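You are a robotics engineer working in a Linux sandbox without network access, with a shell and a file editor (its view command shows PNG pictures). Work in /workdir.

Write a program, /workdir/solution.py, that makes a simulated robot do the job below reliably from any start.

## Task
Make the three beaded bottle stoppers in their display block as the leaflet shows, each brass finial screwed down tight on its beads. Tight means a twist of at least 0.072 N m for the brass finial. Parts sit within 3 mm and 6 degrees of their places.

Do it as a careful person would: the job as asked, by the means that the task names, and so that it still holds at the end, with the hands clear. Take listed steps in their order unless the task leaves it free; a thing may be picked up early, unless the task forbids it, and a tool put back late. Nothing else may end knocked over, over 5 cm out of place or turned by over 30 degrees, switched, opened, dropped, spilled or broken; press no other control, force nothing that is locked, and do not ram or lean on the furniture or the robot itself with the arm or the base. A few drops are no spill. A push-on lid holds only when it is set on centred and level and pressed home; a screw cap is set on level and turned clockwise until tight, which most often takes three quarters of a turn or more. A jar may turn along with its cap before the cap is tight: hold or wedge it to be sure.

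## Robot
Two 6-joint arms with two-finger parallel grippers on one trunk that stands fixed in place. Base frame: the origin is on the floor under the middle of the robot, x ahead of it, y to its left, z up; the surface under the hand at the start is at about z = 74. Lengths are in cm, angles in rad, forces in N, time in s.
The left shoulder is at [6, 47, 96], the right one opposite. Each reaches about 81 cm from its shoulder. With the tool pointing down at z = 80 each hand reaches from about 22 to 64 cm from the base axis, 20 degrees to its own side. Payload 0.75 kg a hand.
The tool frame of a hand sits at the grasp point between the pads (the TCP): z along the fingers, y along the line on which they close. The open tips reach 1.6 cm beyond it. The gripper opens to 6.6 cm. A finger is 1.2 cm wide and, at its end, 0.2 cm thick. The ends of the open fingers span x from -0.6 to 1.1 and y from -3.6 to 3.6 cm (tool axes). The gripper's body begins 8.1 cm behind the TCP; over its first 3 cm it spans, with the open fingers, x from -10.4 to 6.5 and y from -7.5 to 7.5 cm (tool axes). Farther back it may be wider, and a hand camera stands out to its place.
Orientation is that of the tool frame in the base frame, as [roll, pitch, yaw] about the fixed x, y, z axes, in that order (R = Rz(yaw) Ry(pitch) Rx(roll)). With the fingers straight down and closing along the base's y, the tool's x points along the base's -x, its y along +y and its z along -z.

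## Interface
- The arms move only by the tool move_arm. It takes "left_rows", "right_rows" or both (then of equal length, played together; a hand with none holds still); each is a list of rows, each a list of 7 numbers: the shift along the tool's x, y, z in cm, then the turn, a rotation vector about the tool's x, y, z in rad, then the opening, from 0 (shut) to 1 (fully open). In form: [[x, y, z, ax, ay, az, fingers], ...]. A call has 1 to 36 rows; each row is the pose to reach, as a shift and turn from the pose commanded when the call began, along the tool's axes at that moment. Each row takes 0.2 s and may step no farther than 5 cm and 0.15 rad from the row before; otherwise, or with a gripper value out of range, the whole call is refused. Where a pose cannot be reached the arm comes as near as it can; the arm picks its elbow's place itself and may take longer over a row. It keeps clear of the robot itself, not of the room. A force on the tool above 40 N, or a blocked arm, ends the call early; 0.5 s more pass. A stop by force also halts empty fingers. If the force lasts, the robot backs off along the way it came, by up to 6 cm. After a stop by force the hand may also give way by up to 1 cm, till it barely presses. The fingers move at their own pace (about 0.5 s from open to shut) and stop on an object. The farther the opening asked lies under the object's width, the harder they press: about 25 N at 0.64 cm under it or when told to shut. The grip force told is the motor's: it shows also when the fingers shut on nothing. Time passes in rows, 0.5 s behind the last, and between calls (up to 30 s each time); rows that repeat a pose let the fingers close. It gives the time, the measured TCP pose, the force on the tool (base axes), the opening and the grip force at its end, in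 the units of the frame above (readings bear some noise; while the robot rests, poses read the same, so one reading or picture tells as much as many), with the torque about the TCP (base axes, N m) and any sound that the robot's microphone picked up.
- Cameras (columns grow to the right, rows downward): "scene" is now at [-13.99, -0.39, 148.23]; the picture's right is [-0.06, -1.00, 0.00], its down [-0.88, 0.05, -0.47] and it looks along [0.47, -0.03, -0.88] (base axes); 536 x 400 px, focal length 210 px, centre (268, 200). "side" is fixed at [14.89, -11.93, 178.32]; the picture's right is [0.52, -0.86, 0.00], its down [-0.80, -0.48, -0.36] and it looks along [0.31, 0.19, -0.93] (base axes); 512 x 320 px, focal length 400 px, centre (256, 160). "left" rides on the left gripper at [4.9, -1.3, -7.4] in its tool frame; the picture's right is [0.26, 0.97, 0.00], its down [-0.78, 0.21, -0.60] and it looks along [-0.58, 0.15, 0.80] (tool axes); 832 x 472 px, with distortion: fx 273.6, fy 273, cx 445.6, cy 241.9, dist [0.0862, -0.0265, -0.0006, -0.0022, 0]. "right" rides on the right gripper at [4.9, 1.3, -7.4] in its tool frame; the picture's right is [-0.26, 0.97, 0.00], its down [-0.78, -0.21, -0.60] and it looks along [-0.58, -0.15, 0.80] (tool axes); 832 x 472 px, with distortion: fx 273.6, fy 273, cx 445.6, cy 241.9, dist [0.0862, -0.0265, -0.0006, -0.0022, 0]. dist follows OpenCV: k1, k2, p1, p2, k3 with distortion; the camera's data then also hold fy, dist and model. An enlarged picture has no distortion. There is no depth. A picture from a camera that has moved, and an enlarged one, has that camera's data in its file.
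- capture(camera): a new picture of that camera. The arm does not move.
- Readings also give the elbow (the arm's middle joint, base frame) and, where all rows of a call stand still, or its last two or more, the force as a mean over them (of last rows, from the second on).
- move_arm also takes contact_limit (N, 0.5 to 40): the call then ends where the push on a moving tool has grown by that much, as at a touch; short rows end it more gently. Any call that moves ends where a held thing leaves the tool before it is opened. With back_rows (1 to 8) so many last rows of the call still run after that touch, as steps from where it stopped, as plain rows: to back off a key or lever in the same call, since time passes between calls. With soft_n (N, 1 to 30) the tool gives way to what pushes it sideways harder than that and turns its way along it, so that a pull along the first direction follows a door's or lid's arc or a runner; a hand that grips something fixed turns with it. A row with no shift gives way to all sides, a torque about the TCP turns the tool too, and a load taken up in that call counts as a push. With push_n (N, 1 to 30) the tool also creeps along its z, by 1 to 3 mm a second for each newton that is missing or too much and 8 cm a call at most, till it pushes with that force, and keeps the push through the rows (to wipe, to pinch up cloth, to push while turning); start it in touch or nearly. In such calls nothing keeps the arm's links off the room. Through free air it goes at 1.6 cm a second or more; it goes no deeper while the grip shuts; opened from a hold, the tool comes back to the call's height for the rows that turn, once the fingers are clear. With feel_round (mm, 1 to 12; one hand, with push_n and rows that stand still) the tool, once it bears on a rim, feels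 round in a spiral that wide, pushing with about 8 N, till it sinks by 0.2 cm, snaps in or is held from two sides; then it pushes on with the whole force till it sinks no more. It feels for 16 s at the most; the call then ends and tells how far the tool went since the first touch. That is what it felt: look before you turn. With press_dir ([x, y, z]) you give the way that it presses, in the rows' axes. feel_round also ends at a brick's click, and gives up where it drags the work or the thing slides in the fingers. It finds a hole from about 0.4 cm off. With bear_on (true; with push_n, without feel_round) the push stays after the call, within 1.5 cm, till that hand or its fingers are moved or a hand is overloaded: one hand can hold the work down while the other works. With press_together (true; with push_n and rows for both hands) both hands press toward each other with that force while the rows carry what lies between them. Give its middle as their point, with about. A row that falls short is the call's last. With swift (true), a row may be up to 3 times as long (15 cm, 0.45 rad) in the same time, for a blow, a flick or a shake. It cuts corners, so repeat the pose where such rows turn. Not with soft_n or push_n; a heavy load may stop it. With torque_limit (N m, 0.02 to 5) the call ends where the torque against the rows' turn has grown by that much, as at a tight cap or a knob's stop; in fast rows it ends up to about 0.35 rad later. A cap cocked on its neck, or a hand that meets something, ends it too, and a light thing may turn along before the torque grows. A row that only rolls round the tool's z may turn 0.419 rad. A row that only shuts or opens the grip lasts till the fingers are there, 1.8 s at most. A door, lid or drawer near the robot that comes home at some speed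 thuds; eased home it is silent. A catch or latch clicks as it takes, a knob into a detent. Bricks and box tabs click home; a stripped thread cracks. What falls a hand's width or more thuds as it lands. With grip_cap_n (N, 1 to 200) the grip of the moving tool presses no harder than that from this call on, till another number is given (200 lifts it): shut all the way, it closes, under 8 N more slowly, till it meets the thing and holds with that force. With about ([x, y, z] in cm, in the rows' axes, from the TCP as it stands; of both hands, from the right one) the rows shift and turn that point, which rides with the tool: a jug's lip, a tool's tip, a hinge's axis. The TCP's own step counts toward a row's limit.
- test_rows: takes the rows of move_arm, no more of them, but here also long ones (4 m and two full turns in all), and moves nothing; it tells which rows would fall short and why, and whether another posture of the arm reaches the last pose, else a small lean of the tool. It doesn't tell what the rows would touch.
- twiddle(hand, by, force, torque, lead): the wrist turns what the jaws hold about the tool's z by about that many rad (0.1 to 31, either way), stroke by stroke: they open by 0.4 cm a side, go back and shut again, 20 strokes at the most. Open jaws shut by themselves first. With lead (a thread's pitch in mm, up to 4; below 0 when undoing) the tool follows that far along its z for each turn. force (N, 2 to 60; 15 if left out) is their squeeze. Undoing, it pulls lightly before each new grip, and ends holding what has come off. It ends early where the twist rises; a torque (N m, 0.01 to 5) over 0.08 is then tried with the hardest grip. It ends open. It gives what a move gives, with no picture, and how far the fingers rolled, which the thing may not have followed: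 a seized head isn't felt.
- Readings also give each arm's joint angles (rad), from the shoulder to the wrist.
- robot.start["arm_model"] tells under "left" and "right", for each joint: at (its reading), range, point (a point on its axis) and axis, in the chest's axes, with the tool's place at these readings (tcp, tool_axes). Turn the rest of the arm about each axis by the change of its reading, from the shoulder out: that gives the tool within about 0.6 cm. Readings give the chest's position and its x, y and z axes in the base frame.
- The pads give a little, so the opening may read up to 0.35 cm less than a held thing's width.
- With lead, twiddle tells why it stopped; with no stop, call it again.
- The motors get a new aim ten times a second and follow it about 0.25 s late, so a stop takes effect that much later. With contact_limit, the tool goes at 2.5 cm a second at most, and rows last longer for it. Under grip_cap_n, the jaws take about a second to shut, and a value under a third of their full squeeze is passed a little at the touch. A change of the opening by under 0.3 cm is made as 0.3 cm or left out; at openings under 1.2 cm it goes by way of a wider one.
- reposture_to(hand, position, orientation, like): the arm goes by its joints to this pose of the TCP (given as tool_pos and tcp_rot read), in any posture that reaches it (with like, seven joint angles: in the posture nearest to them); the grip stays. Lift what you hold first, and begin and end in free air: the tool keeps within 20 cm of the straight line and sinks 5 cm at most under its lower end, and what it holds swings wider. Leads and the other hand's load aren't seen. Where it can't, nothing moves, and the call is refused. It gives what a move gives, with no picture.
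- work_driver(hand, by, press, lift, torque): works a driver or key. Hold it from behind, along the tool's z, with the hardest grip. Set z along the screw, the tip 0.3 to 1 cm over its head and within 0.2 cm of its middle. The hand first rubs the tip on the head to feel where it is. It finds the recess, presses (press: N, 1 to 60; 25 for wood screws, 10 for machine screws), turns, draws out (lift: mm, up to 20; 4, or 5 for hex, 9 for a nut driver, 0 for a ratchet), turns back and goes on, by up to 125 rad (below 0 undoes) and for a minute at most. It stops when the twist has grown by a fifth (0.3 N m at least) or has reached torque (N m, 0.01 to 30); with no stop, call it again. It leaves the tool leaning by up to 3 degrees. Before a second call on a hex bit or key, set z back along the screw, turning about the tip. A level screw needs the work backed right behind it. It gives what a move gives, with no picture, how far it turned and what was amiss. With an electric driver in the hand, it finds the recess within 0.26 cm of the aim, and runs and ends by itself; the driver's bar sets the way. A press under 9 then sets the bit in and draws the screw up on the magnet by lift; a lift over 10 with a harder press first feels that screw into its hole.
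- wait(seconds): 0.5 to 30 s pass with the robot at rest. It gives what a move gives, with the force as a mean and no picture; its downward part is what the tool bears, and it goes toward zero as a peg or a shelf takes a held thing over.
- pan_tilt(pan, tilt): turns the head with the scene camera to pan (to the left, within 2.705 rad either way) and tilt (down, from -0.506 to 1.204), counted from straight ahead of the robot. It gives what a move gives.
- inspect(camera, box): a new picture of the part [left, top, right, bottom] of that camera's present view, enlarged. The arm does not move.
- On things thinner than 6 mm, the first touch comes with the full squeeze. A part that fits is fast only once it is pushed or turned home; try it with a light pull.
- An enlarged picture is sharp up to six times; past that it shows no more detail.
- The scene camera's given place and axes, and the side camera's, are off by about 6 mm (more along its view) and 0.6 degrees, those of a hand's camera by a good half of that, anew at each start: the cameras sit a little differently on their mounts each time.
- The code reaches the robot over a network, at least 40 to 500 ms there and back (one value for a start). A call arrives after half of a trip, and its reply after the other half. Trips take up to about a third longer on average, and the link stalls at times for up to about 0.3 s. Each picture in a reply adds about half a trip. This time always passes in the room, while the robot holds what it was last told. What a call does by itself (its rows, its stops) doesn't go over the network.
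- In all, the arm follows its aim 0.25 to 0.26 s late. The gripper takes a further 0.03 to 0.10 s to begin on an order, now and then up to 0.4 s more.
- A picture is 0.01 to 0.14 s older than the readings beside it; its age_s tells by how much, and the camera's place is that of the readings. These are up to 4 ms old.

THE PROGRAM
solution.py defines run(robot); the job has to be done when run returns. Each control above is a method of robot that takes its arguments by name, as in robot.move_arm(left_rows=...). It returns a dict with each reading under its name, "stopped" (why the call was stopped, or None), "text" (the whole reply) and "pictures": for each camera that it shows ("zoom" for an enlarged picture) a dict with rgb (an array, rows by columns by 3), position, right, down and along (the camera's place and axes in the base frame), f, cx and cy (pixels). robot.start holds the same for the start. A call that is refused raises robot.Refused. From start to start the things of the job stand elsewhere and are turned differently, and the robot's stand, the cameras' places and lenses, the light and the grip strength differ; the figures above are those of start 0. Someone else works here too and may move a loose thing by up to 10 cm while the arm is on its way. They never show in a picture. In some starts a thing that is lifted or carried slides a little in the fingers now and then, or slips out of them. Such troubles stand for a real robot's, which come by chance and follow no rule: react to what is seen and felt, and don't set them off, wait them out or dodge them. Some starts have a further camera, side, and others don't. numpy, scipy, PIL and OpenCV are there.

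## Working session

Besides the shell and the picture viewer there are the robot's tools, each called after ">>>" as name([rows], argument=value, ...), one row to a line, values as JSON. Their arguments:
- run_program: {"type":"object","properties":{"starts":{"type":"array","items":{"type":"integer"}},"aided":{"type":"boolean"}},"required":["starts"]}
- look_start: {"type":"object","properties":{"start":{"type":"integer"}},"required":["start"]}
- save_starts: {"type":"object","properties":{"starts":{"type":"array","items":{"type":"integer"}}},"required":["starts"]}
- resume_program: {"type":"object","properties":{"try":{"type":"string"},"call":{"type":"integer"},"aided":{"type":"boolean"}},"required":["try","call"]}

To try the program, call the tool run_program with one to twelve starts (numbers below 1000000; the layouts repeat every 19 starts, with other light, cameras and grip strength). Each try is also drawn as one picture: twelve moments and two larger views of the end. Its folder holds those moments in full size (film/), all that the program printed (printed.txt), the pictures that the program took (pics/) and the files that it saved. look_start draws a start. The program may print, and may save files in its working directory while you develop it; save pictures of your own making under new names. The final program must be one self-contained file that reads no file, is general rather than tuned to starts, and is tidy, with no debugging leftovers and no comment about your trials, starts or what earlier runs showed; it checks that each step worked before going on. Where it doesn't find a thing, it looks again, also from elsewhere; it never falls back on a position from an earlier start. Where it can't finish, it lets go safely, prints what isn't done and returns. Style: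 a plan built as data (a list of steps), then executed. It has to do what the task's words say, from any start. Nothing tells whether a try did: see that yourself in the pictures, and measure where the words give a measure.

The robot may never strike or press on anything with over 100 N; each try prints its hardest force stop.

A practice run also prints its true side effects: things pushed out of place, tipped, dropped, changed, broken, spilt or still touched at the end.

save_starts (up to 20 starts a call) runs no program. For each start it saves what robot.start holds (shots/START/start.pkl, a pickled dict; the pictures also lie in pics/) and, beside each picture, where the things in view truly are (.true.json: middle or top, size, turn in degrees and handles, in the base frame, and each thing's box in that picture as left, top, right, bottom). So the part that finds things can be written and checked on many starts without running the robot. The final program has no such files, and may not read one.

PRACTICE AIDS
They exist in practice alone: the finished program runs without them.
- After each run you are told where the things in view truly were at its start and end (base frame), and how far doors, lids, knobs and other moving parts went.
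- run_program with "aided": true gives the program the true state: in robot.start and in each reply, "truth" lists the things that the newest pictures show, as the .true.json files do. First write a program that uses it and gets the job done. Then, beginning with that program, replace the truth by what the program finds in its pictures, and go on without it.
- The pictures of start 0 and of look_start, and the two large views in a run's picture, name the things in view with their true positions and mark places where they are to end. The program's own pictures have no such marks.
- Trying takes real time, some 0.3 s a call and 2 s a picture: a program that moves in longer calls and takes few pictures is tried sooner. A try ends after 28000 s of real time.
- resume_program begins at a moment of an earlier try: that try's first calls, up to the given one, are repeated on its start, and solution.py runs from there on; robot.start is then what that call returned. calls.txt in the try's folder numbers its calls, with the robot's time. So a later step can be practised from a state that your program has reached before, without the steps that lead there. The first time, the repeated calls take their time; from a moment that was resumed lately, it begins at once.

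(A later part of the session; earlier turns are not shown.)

```bash
cd /workdir; mkdir -p tools; cat > tools/truth.py <<'E'
import json,glob,pickle
def truth(s):
    T={}
    for f in glob.glob(f'/workdir/shots/{s}/pics/*.true.json'):
        j=json.load(open(f))
        for t in j['things']:
            t=dict(t); t.pop('box',None)
            T[json.dumps(t)]=t
    return [T[k] for k in sorted(T)]
E
python3 -c "
import sys; sys.path.insert(0,'tools')
from truth import *
for s in range(19):
    T=truth(s)
    d=pickle.load(open(f'shots/{s}/start.pkl','rb'))
    print('==',s,len(T), [(t['name'][:8],t['centre'][:2],t['yaw']) for t in T if 'board' in t['name'] or 'block' in t['name']], [t['centre'][:2] for t in T if 'stem' in t['name']][:1])
    for t in T:
        if ('bead' in t['name'] or 'finial' in t['name']) and (t['tilt']!=0 or abs(t['centre'][2]-76.1)>.05): print('     ',t['name'],t['centre'],t['yaw'],t['tilt'])
    n=set(t['name'] for t in T)
    print('     other', [x for x in n if not any(w in x for w in ['bead','finial','stem','block','board'])], sum('bead' in t['name'] for t in T), sum('finial' in t['name'] for t in T))
"
python3 - <<'E'
from PIL import Image
import pickle
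W=Image.new('RGB',(512*4,320*5))
for s in range(19):
    d=pickle.load(open(f'/workdir/shots/{s}/start.pkl','rb'))
    if 'side' in d['pictures']:
        W.paste(Image.fromarray(d['pictures']['side']['rgb']),((s%4)*512,(s//4)*320))
W.save('/workdir/pics/sides.png')
W=Image.new('RGB',(536*4,260*5))
for s in range(19):
    d=pickle.load(open(f'/workdir/shots/{s}/start.pkl','rb'))
    W.paste(Image.fromarray(d['pictures']['scene']['rgb'][:260]),((s%4)*536,(s//4)*260))
W.save('/workdir/pics/scenes.png')
E
```

```text
== 0 16 [('display ', [52.0, 1.0], -90.0)] [[52.1, -18.0]]
      pink cube bead [27.6, 13.9, 74.9] -50.0 90
      white barrel bead [27.6, 35.5, 74.8] 45.0 90
     other [] 9 3
== 1 16 [('display ', [52.0, 11.0], -90.0)] [[52.1, -14.2]]
      blue round bead [28.6, 53.3, 75.1] 125.0 125
     other [] 9 3
== 2 16 [('beige pr', [50.5, -4.0], -90.0)] [[57.1, -23.0]]
     other [] 9 3
== 3 16 [('beige pr', [45.5, 1.0], -90.0)] [[52.1, -18.0]]
     other [] 9 3
== 4 16 [('beige pr', [45.5, -4.0], -90.0)] [[52.1, -23.0]]
      white barrel bead [25.7, -3.5, 74.9] -150.0 180
      white round bead [30.8, 39.3, 74.9] 24.0 180
     other [] 9 3
== 5 16 [('beige pr', [45.5, 1.0], -90.0)] [[52.1, -18.0]]
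      brass finial [45.0, -40.3, 74.9] 172.0 0
      teal cube bead [41.1, 42.4, 74.9] -87.0 0
     other [] 9 3
== 6 15 [('beige pr', [50.5, -4.0], -90.0), ('display ', [57.0, -4.0], -90.0)] [[57.1, -23.0]]
      purple cube bead [32.1, 13.0, 74.9] -3.0 90
     other [] 9 1
== 7 16 [('beige pr', [45.5, 1.0], -90.0)] [[52.1, -18.0]]
      teal barrel bead [51.1, 44.1, 74.8] 50.0 90
     other [] 9 3
== 8 16 [('beige pr', [45.5, 1.0], -90.0)] [[52.1, -18.0]]
      teal barrel bead [27.9, 5.1, 74.8] -78.0 90
     other [] 9 3
== 9 16 [('display ', [47.0, -4.0], -90.0)] [[47.1, -23.0]]
      teal cube bead [44.1, 38.1, 74.9] -175.0 90
      white barrel bead [31.1, 38.0, 74.8] 5.0 90
     other [] 9 3
== 10 16 [('beige pr', [45.5, 1.0], -90.0)] [[52.1, -18.0]]
     other [] 9 3
== 11 16 [('beige pr', [45.5, 1.0], -90.0)] [[52.1, -18.0]]
     other [] 9 3
== 12 16 [('beige pr', [45.5, 21.0], -90.0)] [[52.1, -10.4]]
      purple cube bead [43.8, 62.3, 74.9] 1.0 0
      teal barrel bead [40.4, 62.4, 74.9] -21.0 0
      teal cube bead [27.7, 28.8, 74.9] 49.0 90
     other [] 9 3
== 13 16 [('beige pr', [50.5, -4.0], -90.0)] [[57.1, -23.0]]
     other [] 9 3
== 14 16 [('display ', [47.0, -4.0], -90.0)] [[47.1, -23.0]]
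     other [] 9 3
== 15 16 [('beige pr', [50.5, -4.0], -90.0)] [[57.1, -23.0]]
     other [] 9 3
== 16 16 [('beige pr', [45.5, 1.0], -90.0)] [[52.1, -18.0]]
     other [] 9 3
== 17 16 [('beige pr', [45.5, 1.0], -90.0)] [[52.1, -18.0]]
      brass finial [46.1, -39.9, 74.8] -170.0 88
     other [] 9 3
== 18 16 [('beige pr', [45.5, 1.0], -90.0)] [[52.1, -18.0]]
      teal cube bead [27.3, 15.4, 74.9] -65.0 90
     other [] 9 3
```

View /workdir/pics/sides.png

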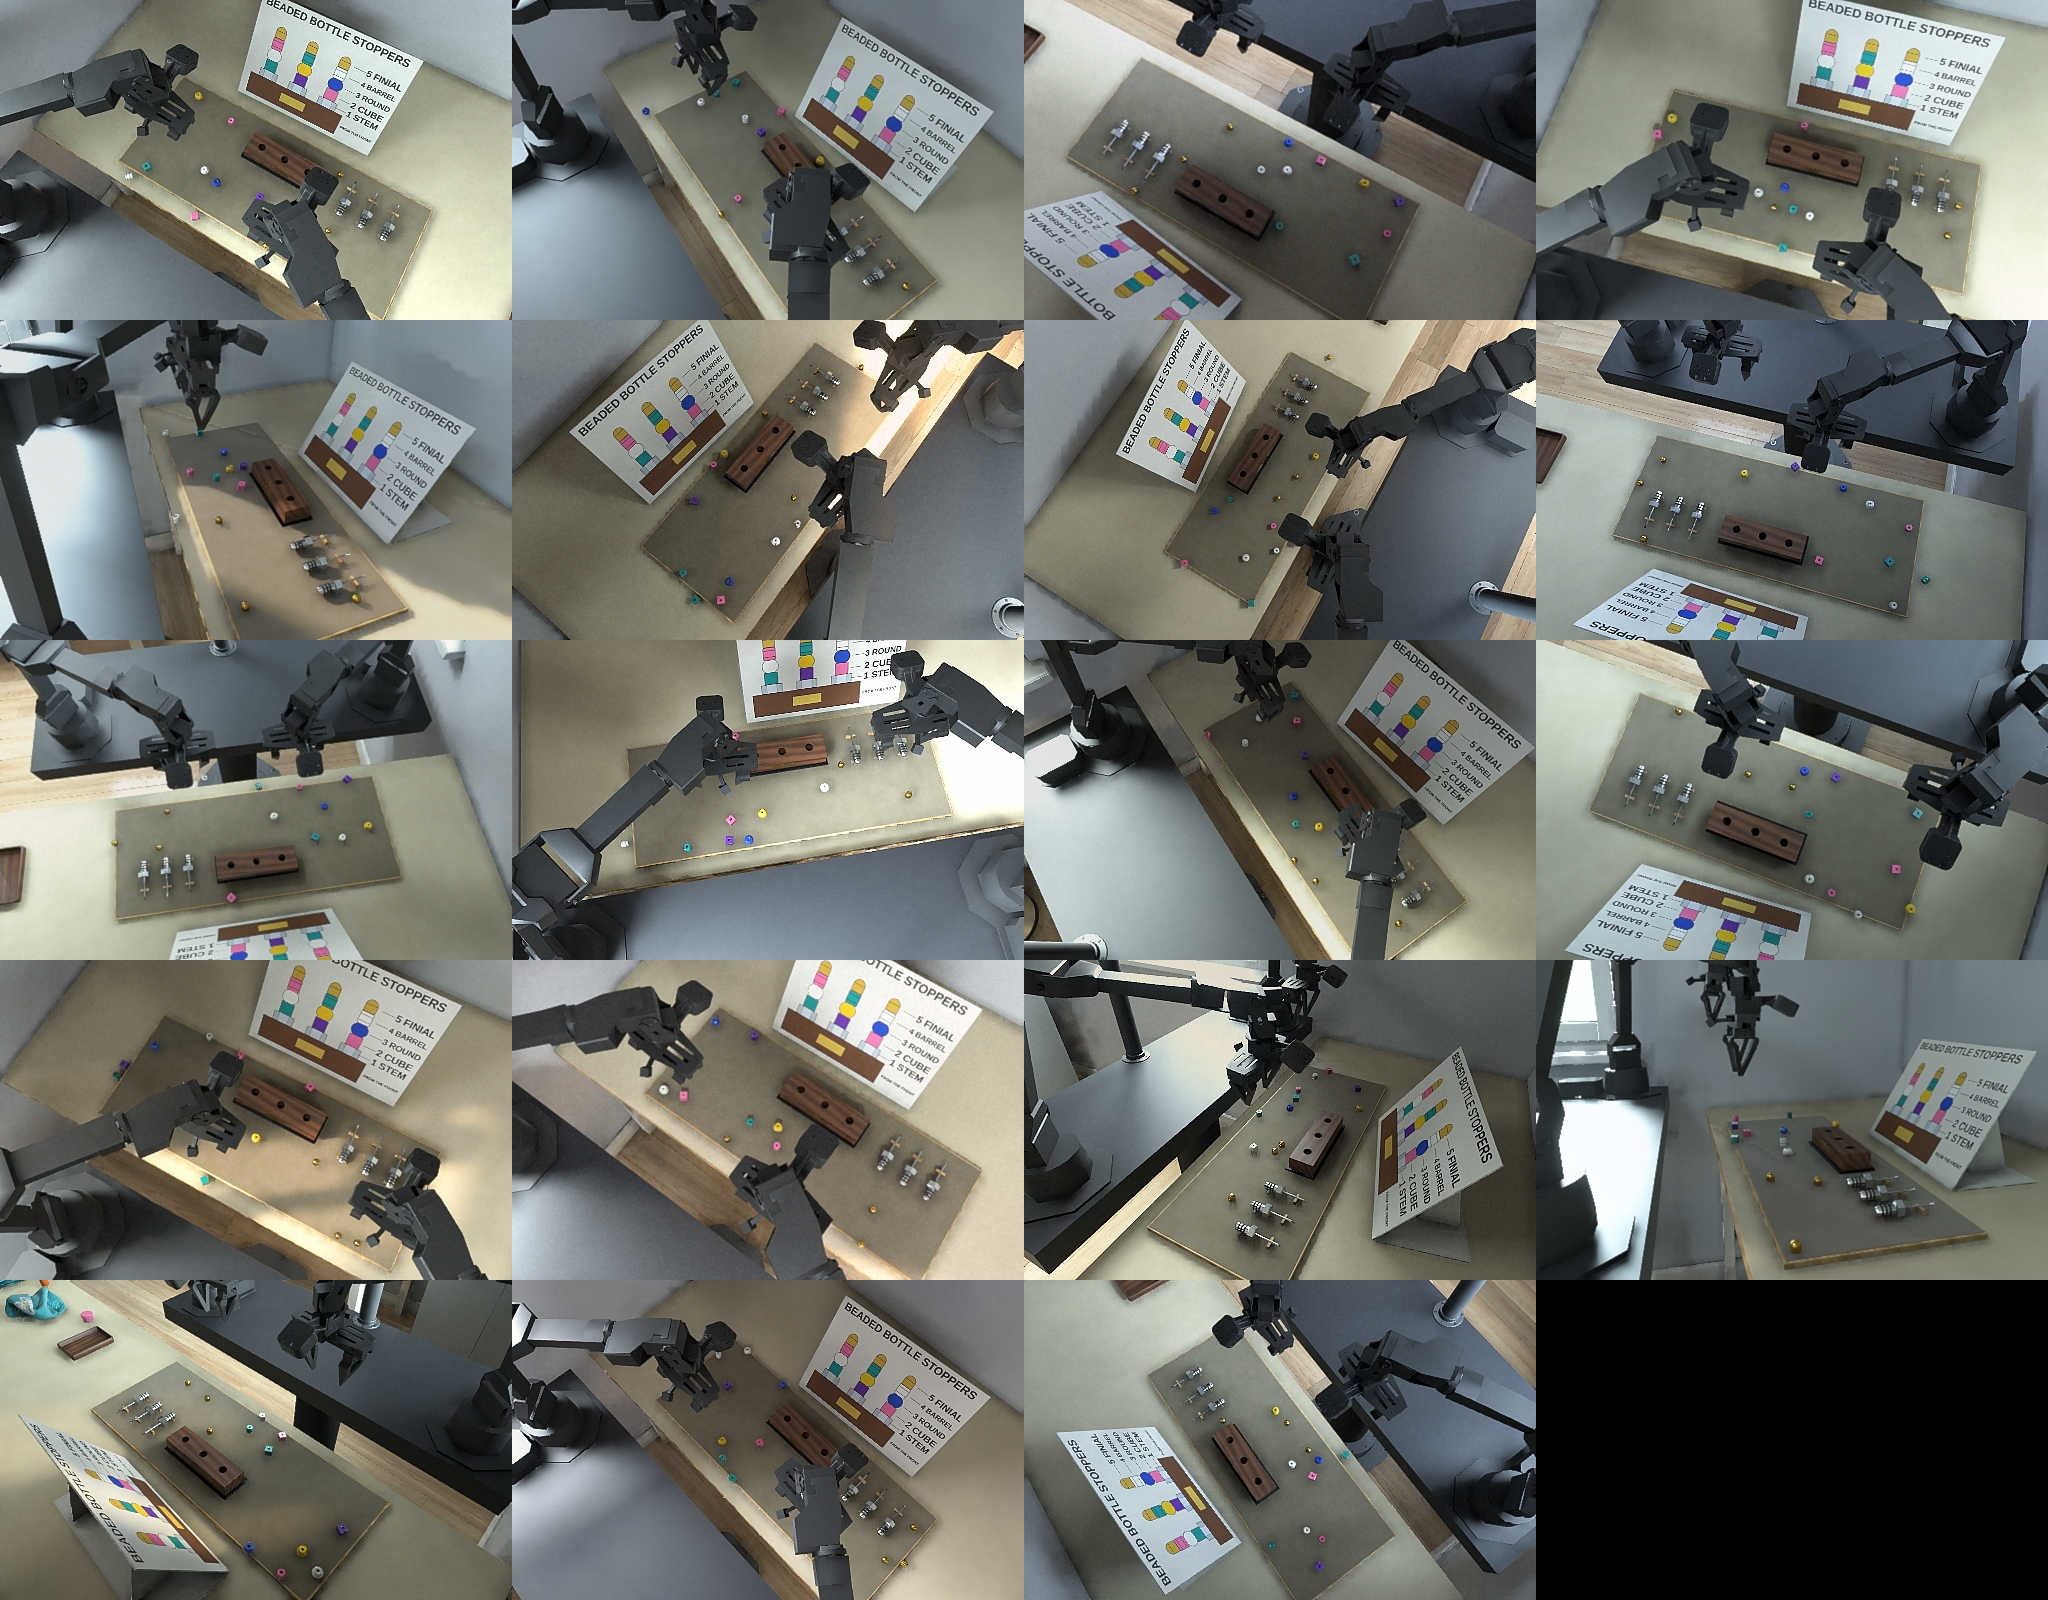

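View /workdir/pics/scenes.png

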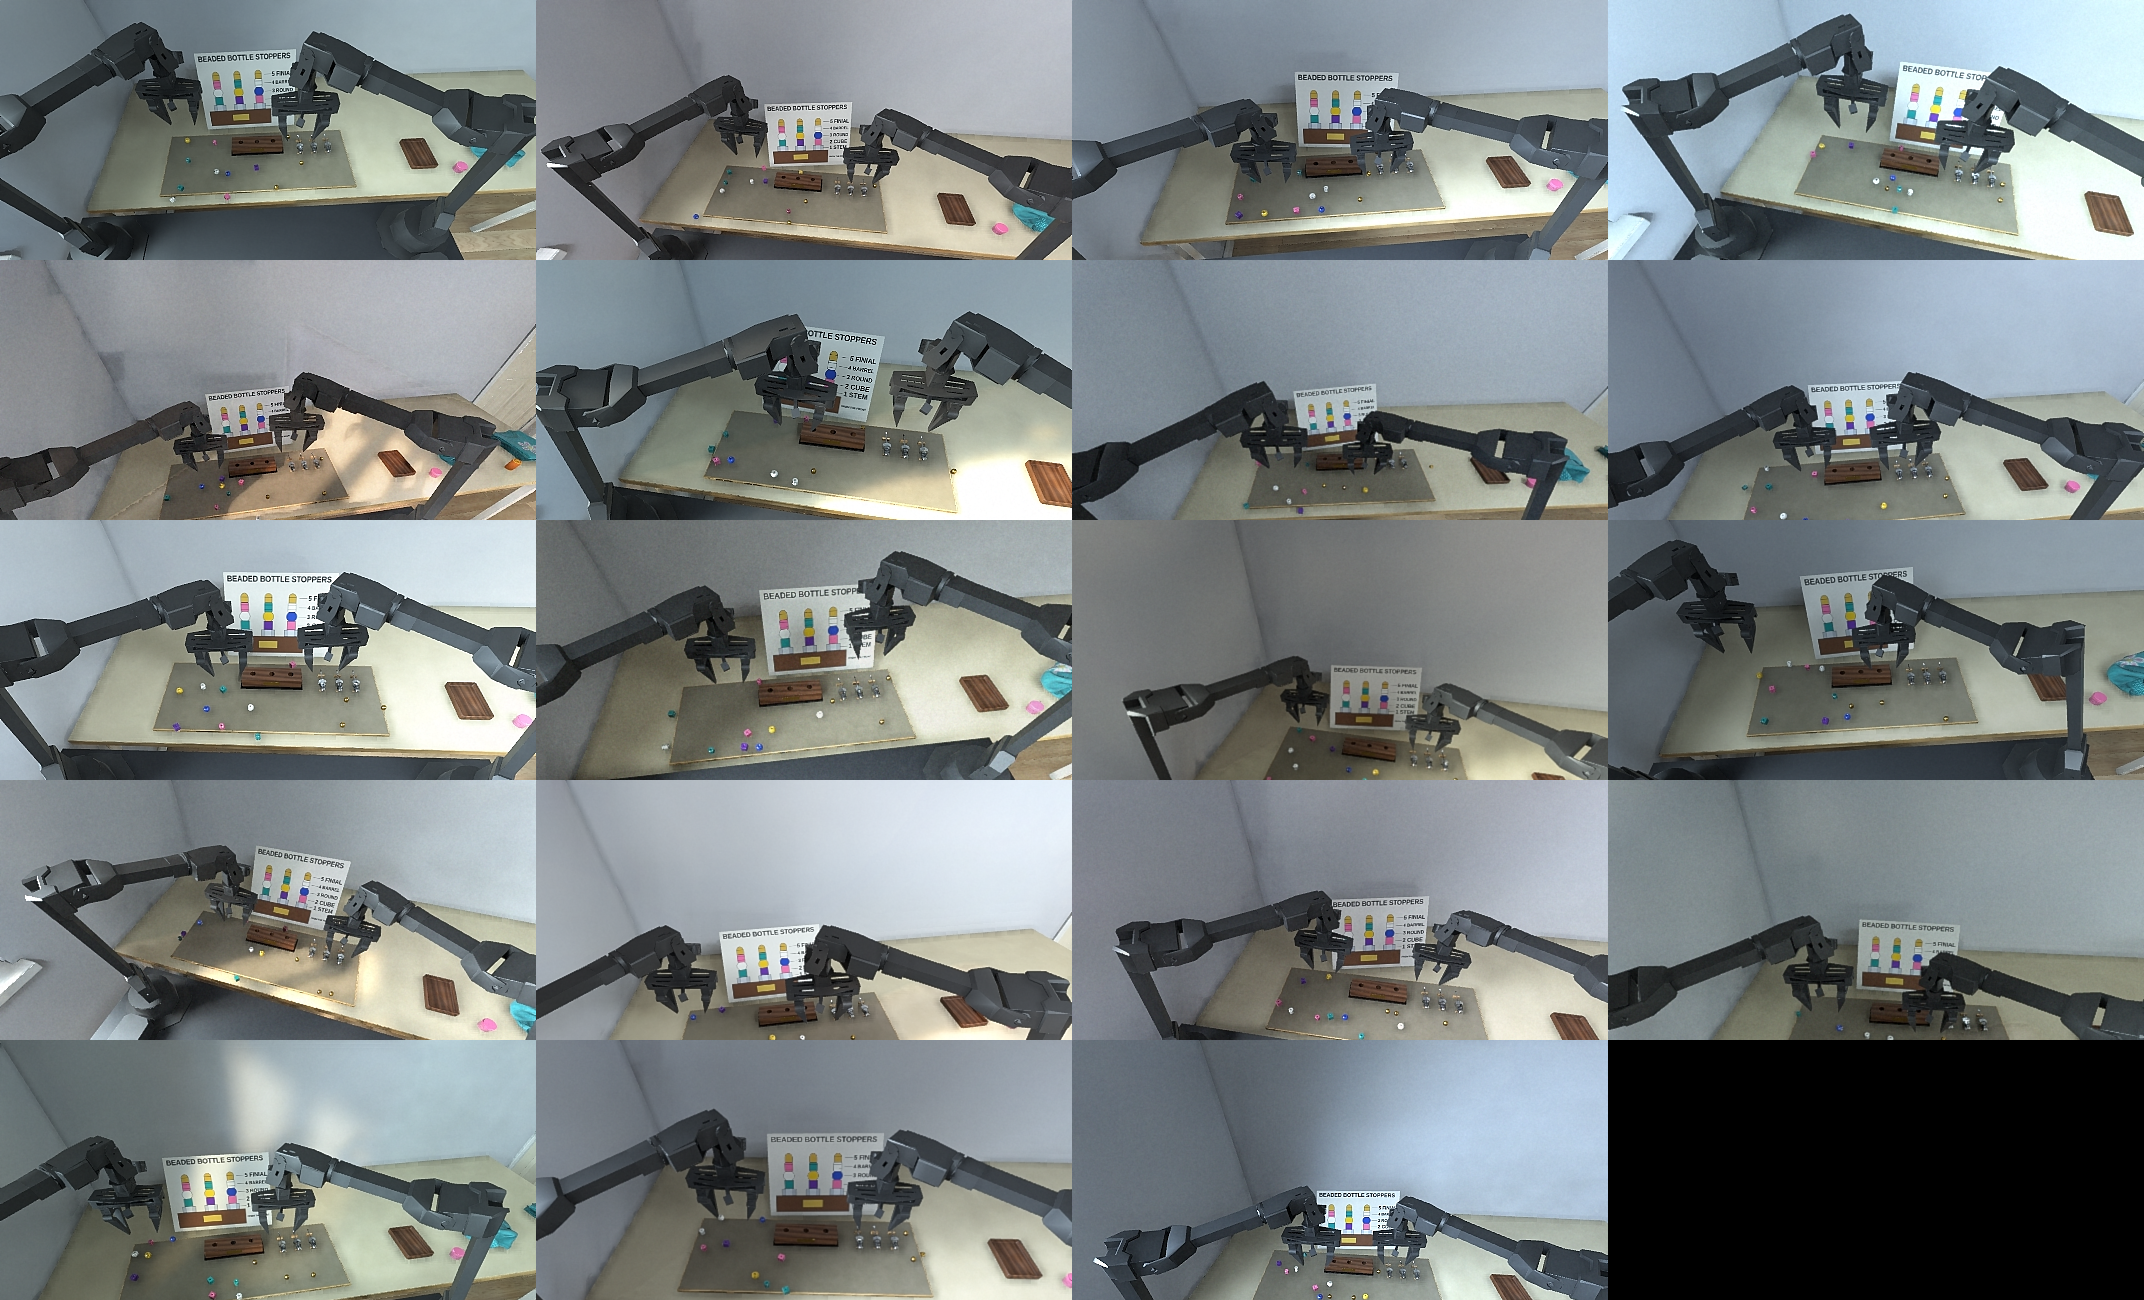

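>>> look_start(start=3)

```text
clock: 0.0
left_tool_pos: [31.49, 16.06, 109.45]
left_tcp_rot: [3.128, -0.01, 3.138]
left_force: [-0.3, -0.8, 1.0]
left_wrist_torque: [-0.02, -0.03, -0.01]
left_opening: 6.6
left_finger_force: 0.0
left_joint angles: [0.881, 0.166, 0.0, 1.244, 0.0, 1.749, 0.878]
left_elbow: [12.9, 38.59, 124.6]
right_tool_pos: [26.75, -10.86, 106.4]
right_tcp_rot: [-3.128, -0.009, -3.136]
right_force: [0.7, -0.5, -0.5]
right_wrist_torque: [-0.09, 0.02, -0.01]
right_opening: 6.6
right_finger_force: 0.1
right_joint angles: [1.049, 0.209, 0.0, 1.285, 0.0, 1.663, 1.044]
right_elbow: [11.98, -36.5, 124.1]
chest position: [0.01, 0.01, 95.99]
chest axes: [[1.0, 0.0, 0.0], [0.0, 1.0, 0.0], [0.0, 0.0, 1.0]]
head pan, tilt: [0.208, 0.983]
pictures: runs/002_start3/pics/000_scene.png, runs/002_start3/pics/000_right.png, runs/002_start3/pics/000_left.png, runs/002_start3/pics/000_side.png
```

```bash
cd /workdir; cat > solution.py <<'E'
import numpy as np, pickle, time, os, sys
from scipy.spatial.transform import Rotation as Rot

def run(robot):
    print([a for a in dir(robot) if not a.startswith('_')])
    s=robot.start
    print(s.keys())
    print(s.get('truth'))
    t=time.time()
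    r=robot.move_arm(left_rows=[[0,0,1,0,0,0,1]],right_rows=[[0,0,1,0,0,0,1]])
    print(time.time()-t, r['text'], list(r['pictures']), r.keys())
    t=time.time()
    r=robot.capture(camera='left')
    print(time.time()-t, r['text'], list(r['pictures']), r.keys())
    t=time.time()
    r=robot.inspect(camera='left',box=[0,40,160,200])
    print(time.time()-t, r['text'], list(r['pictures']), r.keys())
    print({a:(b if a!='rgb' else b.shape) for a,b in r['pictures']['zoom'].items()})
    r=robot.inspect(camera='scene',box=[180,40,320,160])
    print({a:(b if a!='rgb' else b.shape) for a,b in r['pictures']['zoom'].items()})
    r=robot.inspect(camera='scene',box=[220,110,350,180])
    print({a:(b if a!='rgb' else b.shape) for a,b in r['pictures']['zoom'].items()})
    r=robot.inspect(camera='side',box=[320,160,420,260])
    print({a:(b if a!='rgb' else b.shape) for a,b in r['pictures']['zoom'].items()})
    t=time.time()
    r=robot.wait(seconds=0.5)
    print(time.time()-t, r['text'], list(r['pictures']), r.keys())
    r=robot.test_rows(left_rows=[[-30,0,20,0,0,0,1],[-50,0,20,0,0,0,1]])
    print(r)
E
```

```text
(no output)
```

>>> run_program(starts=[0], aided=true)

```text
start 0: the program ran to its end; ended at 6 s after 8 calls; force stops 0; side effects: none; picture: runs/003_start0/film.png
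truly, at the start (base frame, cm): stopper stem middle [52.1, -18.0, 76.5], turned -90.0 degrees; teal cube bead middle [32.1, 32.4, 76.1], turned 151.0 degrees; white round bead middle [39.4, 18.5, 76.1], turned -56.0 degrees; pink barrel bead middle [55.5, 20.2, 76.1], turned 124.0 degrees; stopper stem middle [52.1, -24.2, 76.5], turned -90.0 degrees; purple cube bead middle [40.5, 1.8, 76.1], turned -173.0 degrees; yellow round bead middle [57.6, 32.7, 76.1], turned 2.0 degrees; teal barrel bead middle [46.0, 31.0, 76.1], turned 95.0 degrees; stopper stem middle [52.1, -30.4, 76.5], turned -90.0 degrees; pink cube bead middle [27.6, 13.9, 74.9], turned -50.0 degrees; blue round bead middle [38.1, 13.8, 76.1], turned 145.0 degrees; white barrel bead middle [27.6, 35.5, 74.8], turned 45.0 degrees; brass finial middle [42.0, -17.7, 76.1], turned -150.0 degrees; brass finial middle [30.5, -6.0, 76.1], turned 142.0 degrees; brass finial middle [57.3, -13.5, 76.1], turned 31.0 degrees; display block middle [52.0, 1.0, 77.3], turned -90.0 degrees
truly, at the end (base frame, cm): stopper stem middle [52.1, -18.0, 76.5], turned -90.0 degrees; teal cube bead middle [32.1, 32.4, 76.1], turned 151.0 degrees; white round bead middle [39.4, 18.5, 76.1], turned -56.0 degrees; pink barrel bead middle [55.5, 20.2, 76.1], turned 124.0 degrees; stopper stem middle [52.1, -24.2, 76.5], turned -90.0 degrees; purple cube bead middle [40.5, 1.8, 76.1], turned -173.0 degrees; yellow round bead middle [57.6, 32.7, 76.1], turned 2.0 degrees; teal barrel bead middle [46.0, 31.0, 76.1], turned 95.0 degrees; stopper stem middle [52.1, -30.4, 76.5], turned -90.0 degrees; pink cube bead middle [27.6, 13.9, 74.9], turned -50.0 degrees; blue round bead middle [38.1, 13.8, 76.1], turned 145.0 degrees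; white barrel bead middle [27.6, 35.5, 74.8], turned 45.0 degrees; brass finial middle [42.0, -17.7, 76.1], turned -150.0 degrees; brass finial middle [30.5, -6.0, 76.1], turned 142.0 degrees; brass finial middle [57.3, -13.5, 76.1], turned 31.0 degrees; beige project board middle [45.5, 1.0, 75.1], turned -90.0 degrees
 short: row 1, 2 (row 1: the arm is stretched; short by 8.2 cm and 0.0 rad; no clear posture reaches the last pose from here)', 'left hand would fall short': 'row 1, 2 (row 1: the arm is stretched; short by 8.2 cm and 0.0 rad; no clear posture reaches the last pose from here)', 'truth': [{'name': 'stopper stem', 'centre': [52.1, -18.0, 76.5], 'size': [3.0, 2.6, 10.7], 'yaw': -90.0, 'tilt': 90, 'foot_top_z': [75.2, 77.8]}, {'name': 'teal cube bead', 'centre': [32.1, 32.4, 76.1], 'size': [1.9, 1.9, 1.8], 'yaw': 151.0, 'tilt': 0, 'foot_top_z': [75.2, 77.0]}, {'name': 'white round bead', 'centre': [39.4, 18.5, 76.1], 'size': [2.3, 2.3, 1.8], 'yaw': -56.0, 'tilt': 0, 'foot_top_z': [75.2, 77.0]}, {'name': 'pink barrel bead', 'centre': [55.5, 20.2, 76.1], 'size': [1.8, 1.8, 1.8], 'yaw': 124.0, 'tilt': 0, 'foot_top_z': [75.2, 77.0]}, {'name': 'stopper stem', 'centre': [52.1, -24.2, 76.5], 'size': [3.0, 2.6, 10.7], 'yaw': -90.0, 'tilt': 90, 'foot_top_z': [75.2, 77.8]}, {'name': 'purple cube bead', 'centre': [40.5, 1.8, 76.1], 'size': [1.9, 1.9, 1.8], 'yaw': -173.0, 'tilt': 0, 'foot_top_z': [75.2, 77.0]}, {'name': 'yellow round bead', 'centre': [57.6, 32.7, 76.1], 'size': [2.3, 2.3, 1.8], 'yaw': 2.0, 'tilt': 0, 'foot_top_z': [75.2, 77.0]}, {'name': 'teal barrel bead', 'centre': [46.0, 31.0, 76.1], 'size': [1.8, 1.8, 1.8], 'yaw': 95.0, 'tilt': 0, 'foot_top_z': [75.2, 77.0]}, {'name': 'stopper stem', 'centre': [52.1, -30.4, 76.5], 'size': [3.0, 2.6, 10.7], 'yaw': -90.0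, 'tilt': 90, 'foot_top_z': [75.2, 77.8]}, {'name': 'pink cube bead', 'centre': [27.6, 13.9, 74.9], 'size': [1.9, 1.9, 1.8], 'yaw': -50.0, 'tilt': 90, 'foot_top_z': [74.0, 75.9]}, {'name': 'blue round bead', 'centre': [38.1, 13.8, 76.1], 'size': [2.3, 2.3, 1.8], 'yaw': 145.0, 'tilt': 0, 'foot_top_z': [75.2, 77.0]}, {'name': 'white barrel bead', 'centre': [27.6, 35.5, 74.8], 'size': [1.8, 1.8, 1.8], 'yaw': 45.0, 'tilt': 90, 'foot_top_z': [73.7, 76.0]}, {'name': 'brass finial', 'centre': [42.0, -17.7, 76.1], 'size': [1.6, 1.6, 1.7], 'yaw': -150.0, 'tilt': 0, 'foot_top_z': [75.2, 76.9]}, {'name': 'brass finial', 'centre': [30.5, -6.0, 76.1], 'size': [1.6, 1.6, 1.7], 'yaw': 142.0, 'tilt': 0, 'foot_top_z': [75.2, 76.9]}, {'name': 'brass finial', 'centre': [57.3, -13.5, 76.1], 'size': [1.6, 1.6, 1.7], 'yaw': 31.0, 'tilt': 0, 'foot_top_z': [75.2, 76.9]}, {'name': 'beige project board', 'centre': [45.5, 1.0, 75.1], 'size': [80.0, 32.0, 2.3], 'yaw': -90.0, 'tilt': 0, 'foot_top_z': [74.0, 76.3]}], 'pictures': {}}
```

```bash
cd /workdir; ls -R runs/003_start0; cut -c1-900 runs/003_start0/printed.txt; cat runs/003_start0/calls.txt
```

```text
runs/003_start0:
calls.txt
film
film.png
pics
printed.txt
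solution.py

runs/003_start0/film:
00_0s.png
01_0s.png
02_0s.png
03_5s.png
04_5s.png
05_5s.png
06_5s.png
07_5s.png
08_5s.png
09_6s.png
10_6s.png
11_6s.png

runs/003_start0/pics:
000_left.json
000_left.png
000_right.json
000_right.png
000_scene.json
000_scene.png
000_side.json
000_side.png
002_left.json
002_left.png
003_zoom.json
003_zoom.png
004_zoom.json
004_zoom.png
005_zoom.json
005_zoom.png
006_zoom.json
006_zoom.png
['Refused', 'start']
dict_keys(['stopped', 'text', 'clock', 'left_tool_pos', 'left_tcp_rot', 'left_force', 'left_wrist_torque', 'left_opening', 'left_finger_force', 'left_joint angles', 'left_elbow', 'right_tool_pos', 'right_tcp_rot', 'right_force', 'right_wrist_torque', 'right_opening', 'right_finger_force', 'right_joint angles', 'right_elbow', 'chest position', 'chest axes', 'head pan, tilt', 'truth', 'pictures', 'arm_model'])
[{'name': 'stopper stem', 'centre': [52.1, -18.0, 76.5], 'size': [3.0, 2.6, 10.7], 'yaw': -90.0, 'tilt': 90, 'foot_top_z': [75.2, 77.8]}, {'name': 'teal cube bead', 'centre': [32.1, 32.4, 76.1], 'size': [1.9, 1.9, 1.8], 'yaw': 151.0, 'tilt': 0, 'foot_top_z': [75.2, 77.0]}, {'name': 'white round bead', 'centre': [39.4, 18.5, 76.1], 'size': [2.3, 2.3, 1.8], 'yaw': -56.0, 'tilt': 0, 'foot_top_z': [75.2, 77.0]}, {'name': 'pink barrel bead', 'centre': [55.5, 20.2, 76.1], 'size': [1.8, 1.8, 1.8], 'yaw': 124.0, 'tilt': 0, 'foot_top_z': [75.2, 77.0]}, {'name': 'stopper stem', 'centre': [52.1, -24.2, 76.5], 'size': [3.0, 2.6, 10.7], 'yaw': -90.0, 'tilt': 90, 'foot_top_z': [75.2, 77.8]}, {'name': 'purple cube bead', 'centre': [40.5, 1.8, 76.1], 'size': [1.9, 1.9, 1.8], 'yaw': -173.0, 'tilt': 0, 'foot_top_z': [75.2, 77.0]}, {'name': 'yellow round bead', 'centre': [57.6, 32.7, 76.1], 'size': [2.3, 2
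0.8913910388946533 clock: 0.9
left_tool_pos: [35.81, 21.64, 105.78]
left_tcp_rot: [3.13, -0.009, 3.14]
left_force: [2.4, -1.3, 1.3]
left_wrist_torque: [0.05, 0.11, 0.0]
left_opening: 6.6
left_finger_force: 0.1
left_joint angles: [0.707, 0.119, 0.0, 1.429, -0.002, 1.609, 0.703]
left_elbow: [13.19, 40.92, 125.11]
right_tool_pos: [26.86, -10.56, 106.8]
right_tcp_rot: [-3.128, -0.009, -3.136]
right_force: [2.2, 3.9, 1.9]
right_wrist_torque: [-0.07, 0.03, -0.01]
right_opening: 6.6
right_finger_force: 0.0
right_joint angles: [1.051, 0.223, 0.0, 1.251, 0.002, 1.682, 1.044]
right_elbow: [12.21, -36.21, 123.89]
left joints allow a turn about the tool's z of: [3.665, -2.269]
right joints allow a turn about the tool's z of: [1.92, -4.014]
chest position: [0.01, 0.0, 96.02]
chest axes: [[1.0, 0.0, 0.0], [0.0, 1.0, 0.0], [0.0, 0.0, 1.0]]
head pan, tilt: [-0.056, 1.08] [] dict_keys(['stopped', 'text', 'clock', 'left_tool_pos', 'left_tcp_rot', 'left_force', 'left_wrist_torque', 'left_opening', 'left_finger_force', 'left_joint angles', 'left_elbow', 'right_tool_pos', 'right_tcp_rot', 'right_force', 'right_wrist_torque', 'right_opening', 'right_finger_force', 'right_joint angles', 'right_elbow', "left joints allow a turn about the tool's z of", "right joints allow a turn about the tool's z of", 'chest position', 'chest axes', 'head pan, tilt', 'truth', 'pictures'])
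1.893315076828003 taken ['left'] dict_keys(['stopped', 'text', 'taken', 'truth', 'pictures'])
1.594740629196167 3.00 times; it has an f, cx and cy of its own ['zoom'] dict_keys(['stopped', 'text', '3.00 times; it has an f, cx and cy of its own', 'truth', 'pictures'])
{'position': array([ 31.03,  20.22, 113.21]), 'right': array([-0.2545,  0.9669,  0.0135]), 'down': array([0.7818, 0.1975, 0.5915]), 'along': array([ 0.5693,  0.1611, -0.8062]), 'f': 821.5, 'cx': 1462.5, 'cy': 589.9, 'age_s': 0.015, 'rgb': (474, 832, 3)}
{'position': array([-13.99,  -0.38, 148.23]), 'right': array([-0.0561, -0.9984,  0.    ]), 'down': array([-0.8806,  0.0494, -0.4712]), 'along': array([ 0.4705, -0.0264, -0.882 ]), 'f': 701.6, 'cx': 328.0, 'cy': 533.3, 'age_s': 0.027, 'rgb': (400, 536, 3)}
{'position': array([-13.99,  -0.38, 148.23]), 'right': array([-0.0561, -0.9984,  0.    ]), 'down': array([-0.8806,  0.0494, -0.4712]), 'along': array([ 0.4705, -0.0264, -0.882 ]), 'f': 867.8, 'cx': 197.9, 'cy': 426.8, 'age_s': 0.016, 'rgb': (400, 536, 3)}
{'position': array([ 14.89, -11.93, 178.32]), 'right': array([ 0.5153, -0.857 ,  0.    ]), 'down': array([-0.7988, -0.4803, -0.3623]), 'along': array([ 0.3105,  0.1867, -0.9321]), 'f': 1281.7, 'cx': -108.8, 'cy': 0.0, 'age_s': 0.049, 'rgb': (320, 512, 3)}
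1.4913997650146484 clock: 5.0
left_tool_pos: [35.79, 21.66, 105.73]
left_tcp_rot: [3.13, -0.009, 3.14]
left_force: [1.1, -1.4, 1.0]
left_mean force: [1.06, -1.23, 1.34]
left_wrist_torque: [0.04, 0.09, -0.02]
left_opening: 6.6
left_finger_force: 0.1
left_joint angles: [0.707, 0.119, 0.0, 1.433, -0.003, 1.607, 0.703]
left_elbow: [13.19, 40.92, 125.11]
right_tool_pos: [26.87, -10.6, 106.7]
right_tcp_rot: [-3.126, -0.01, -3.136]
right_force: [1.3, 1.7, 1.6]
right_mean force: [1.46, 2.42, 1.19]
right_wrist_torque: [-0.07, 0.01, -0.01]
right_opening: 6.6
right_finger_force: 0.2
right_joint angles: [1.051, 0.223, 0.0, 1.257, 0.002, 1.681, 1.044]
right_elbow: [12.21, -36.21, 123.89]
chest position: [0.01, 0.0, 96.02]
chest axes: [[1.0, 0.0, 0.0], [0.0, 1.0, 0.0], [0.0, 0.0, 1.0]]
head pan, tilt: [-0.056, 1.08] [] dict_keys(['stopped', 'text', 'clock', 'left_tool_pos', 'left_tcp_rot', 'left_force', 'left_mean force', 'left_wrist_torque', 'left_opening', 'left_finger_force', 'left_joint angles', 'left_elbow', 'right_tool_pos', 'right_tcp_rot', 'right_force', 'right_mean force', 'right_wrist_torque', 'right_opening', 'right_finger_force', 'right_joint angles', 'right_elbow', 'chest position', 'chest axes', 'head pan, tilt', 'truth', 'pictures'])
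{'stopped': None, 'text': 'left hand would fall short: row 1, 2 (row 1: the arm is stretched; short by 8.2 cm and 0.0 rad; no clear posture reaches the last pose from here)', 'left hand would fall short': 'row 1, 2 (row 1: the arm is stretched; short by 8.2 cm and 0.0 rad; no clear posture reaches the last pose from here)', 'truth': [{'name': 'stopper stem', 'centre': [52.1, -18.0, 76.5], 'size': [3.0, 2.6, 10.7], 'yaw': -90.0, 'tilt': 90, 'foot_top_z': [75.2, 77.8]}, {'name': 'teal cube bead', 'centre': [32.1, 32.4, 76.1], 'size': [1.9, 1.9, 1.8], 'yaw': 151.0, 'tilt': 0, 'foot_top_z': [75.2, 77.0]}, {'name': 'white round bead', 'centre': [39.4, 18.5, 76.1], 'size': [2.3, 2.3, 1.8], 'yaw': -56.0, 'tilt': 0, 'foot_top_z': [75.2, 77.0]}, {'name': 'pink barrel bead', 'centre': [55.5, 20.2, 76.1], 'size': [1.8, 1.8, 1.8], 'yaw': 124.0, 'tilt': 0, 'foot_top_z': [75.2, 77.0]}, {'name': 'stopp
1 0.9 s move_arm
2 1.3 s capture
3 1.8 s inspect
4 2.4 s inspect
5 3.0 s inspect
6 3.5 s inspect
7 5.0 s wait
8 5.4 s test_rows
```

View /workdir/runs/003_start0/film.png

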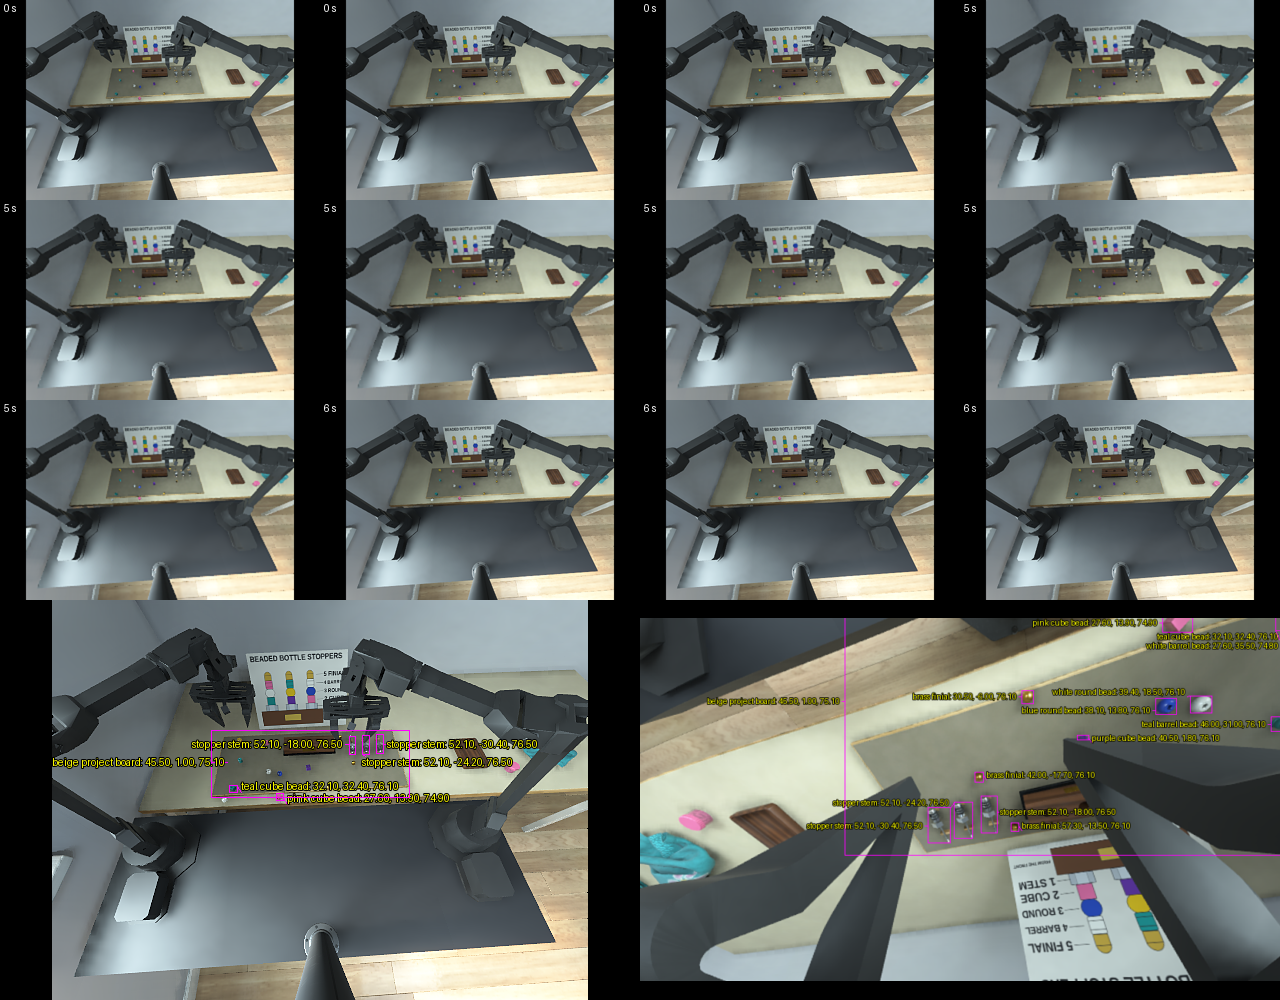

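```bash
cd /workdir; python3 - <<'E'
from PIL import Image
W=Image.new('RGB',(1400,900))
p='runs/003_start0/pics/'
W.paste(Image.open(p+'003_zoom.png'),(0,0))
W.paste(Image.open(p+'004_zoom.png'),(840,0))
W.paste(Image.open(p+'005_zoom.png'),(0,490))
W.paste(Image.open(p+'006_zoom.png'),(560,490))
W.save('pics/a.png')
E
```

```text
(no output)
```

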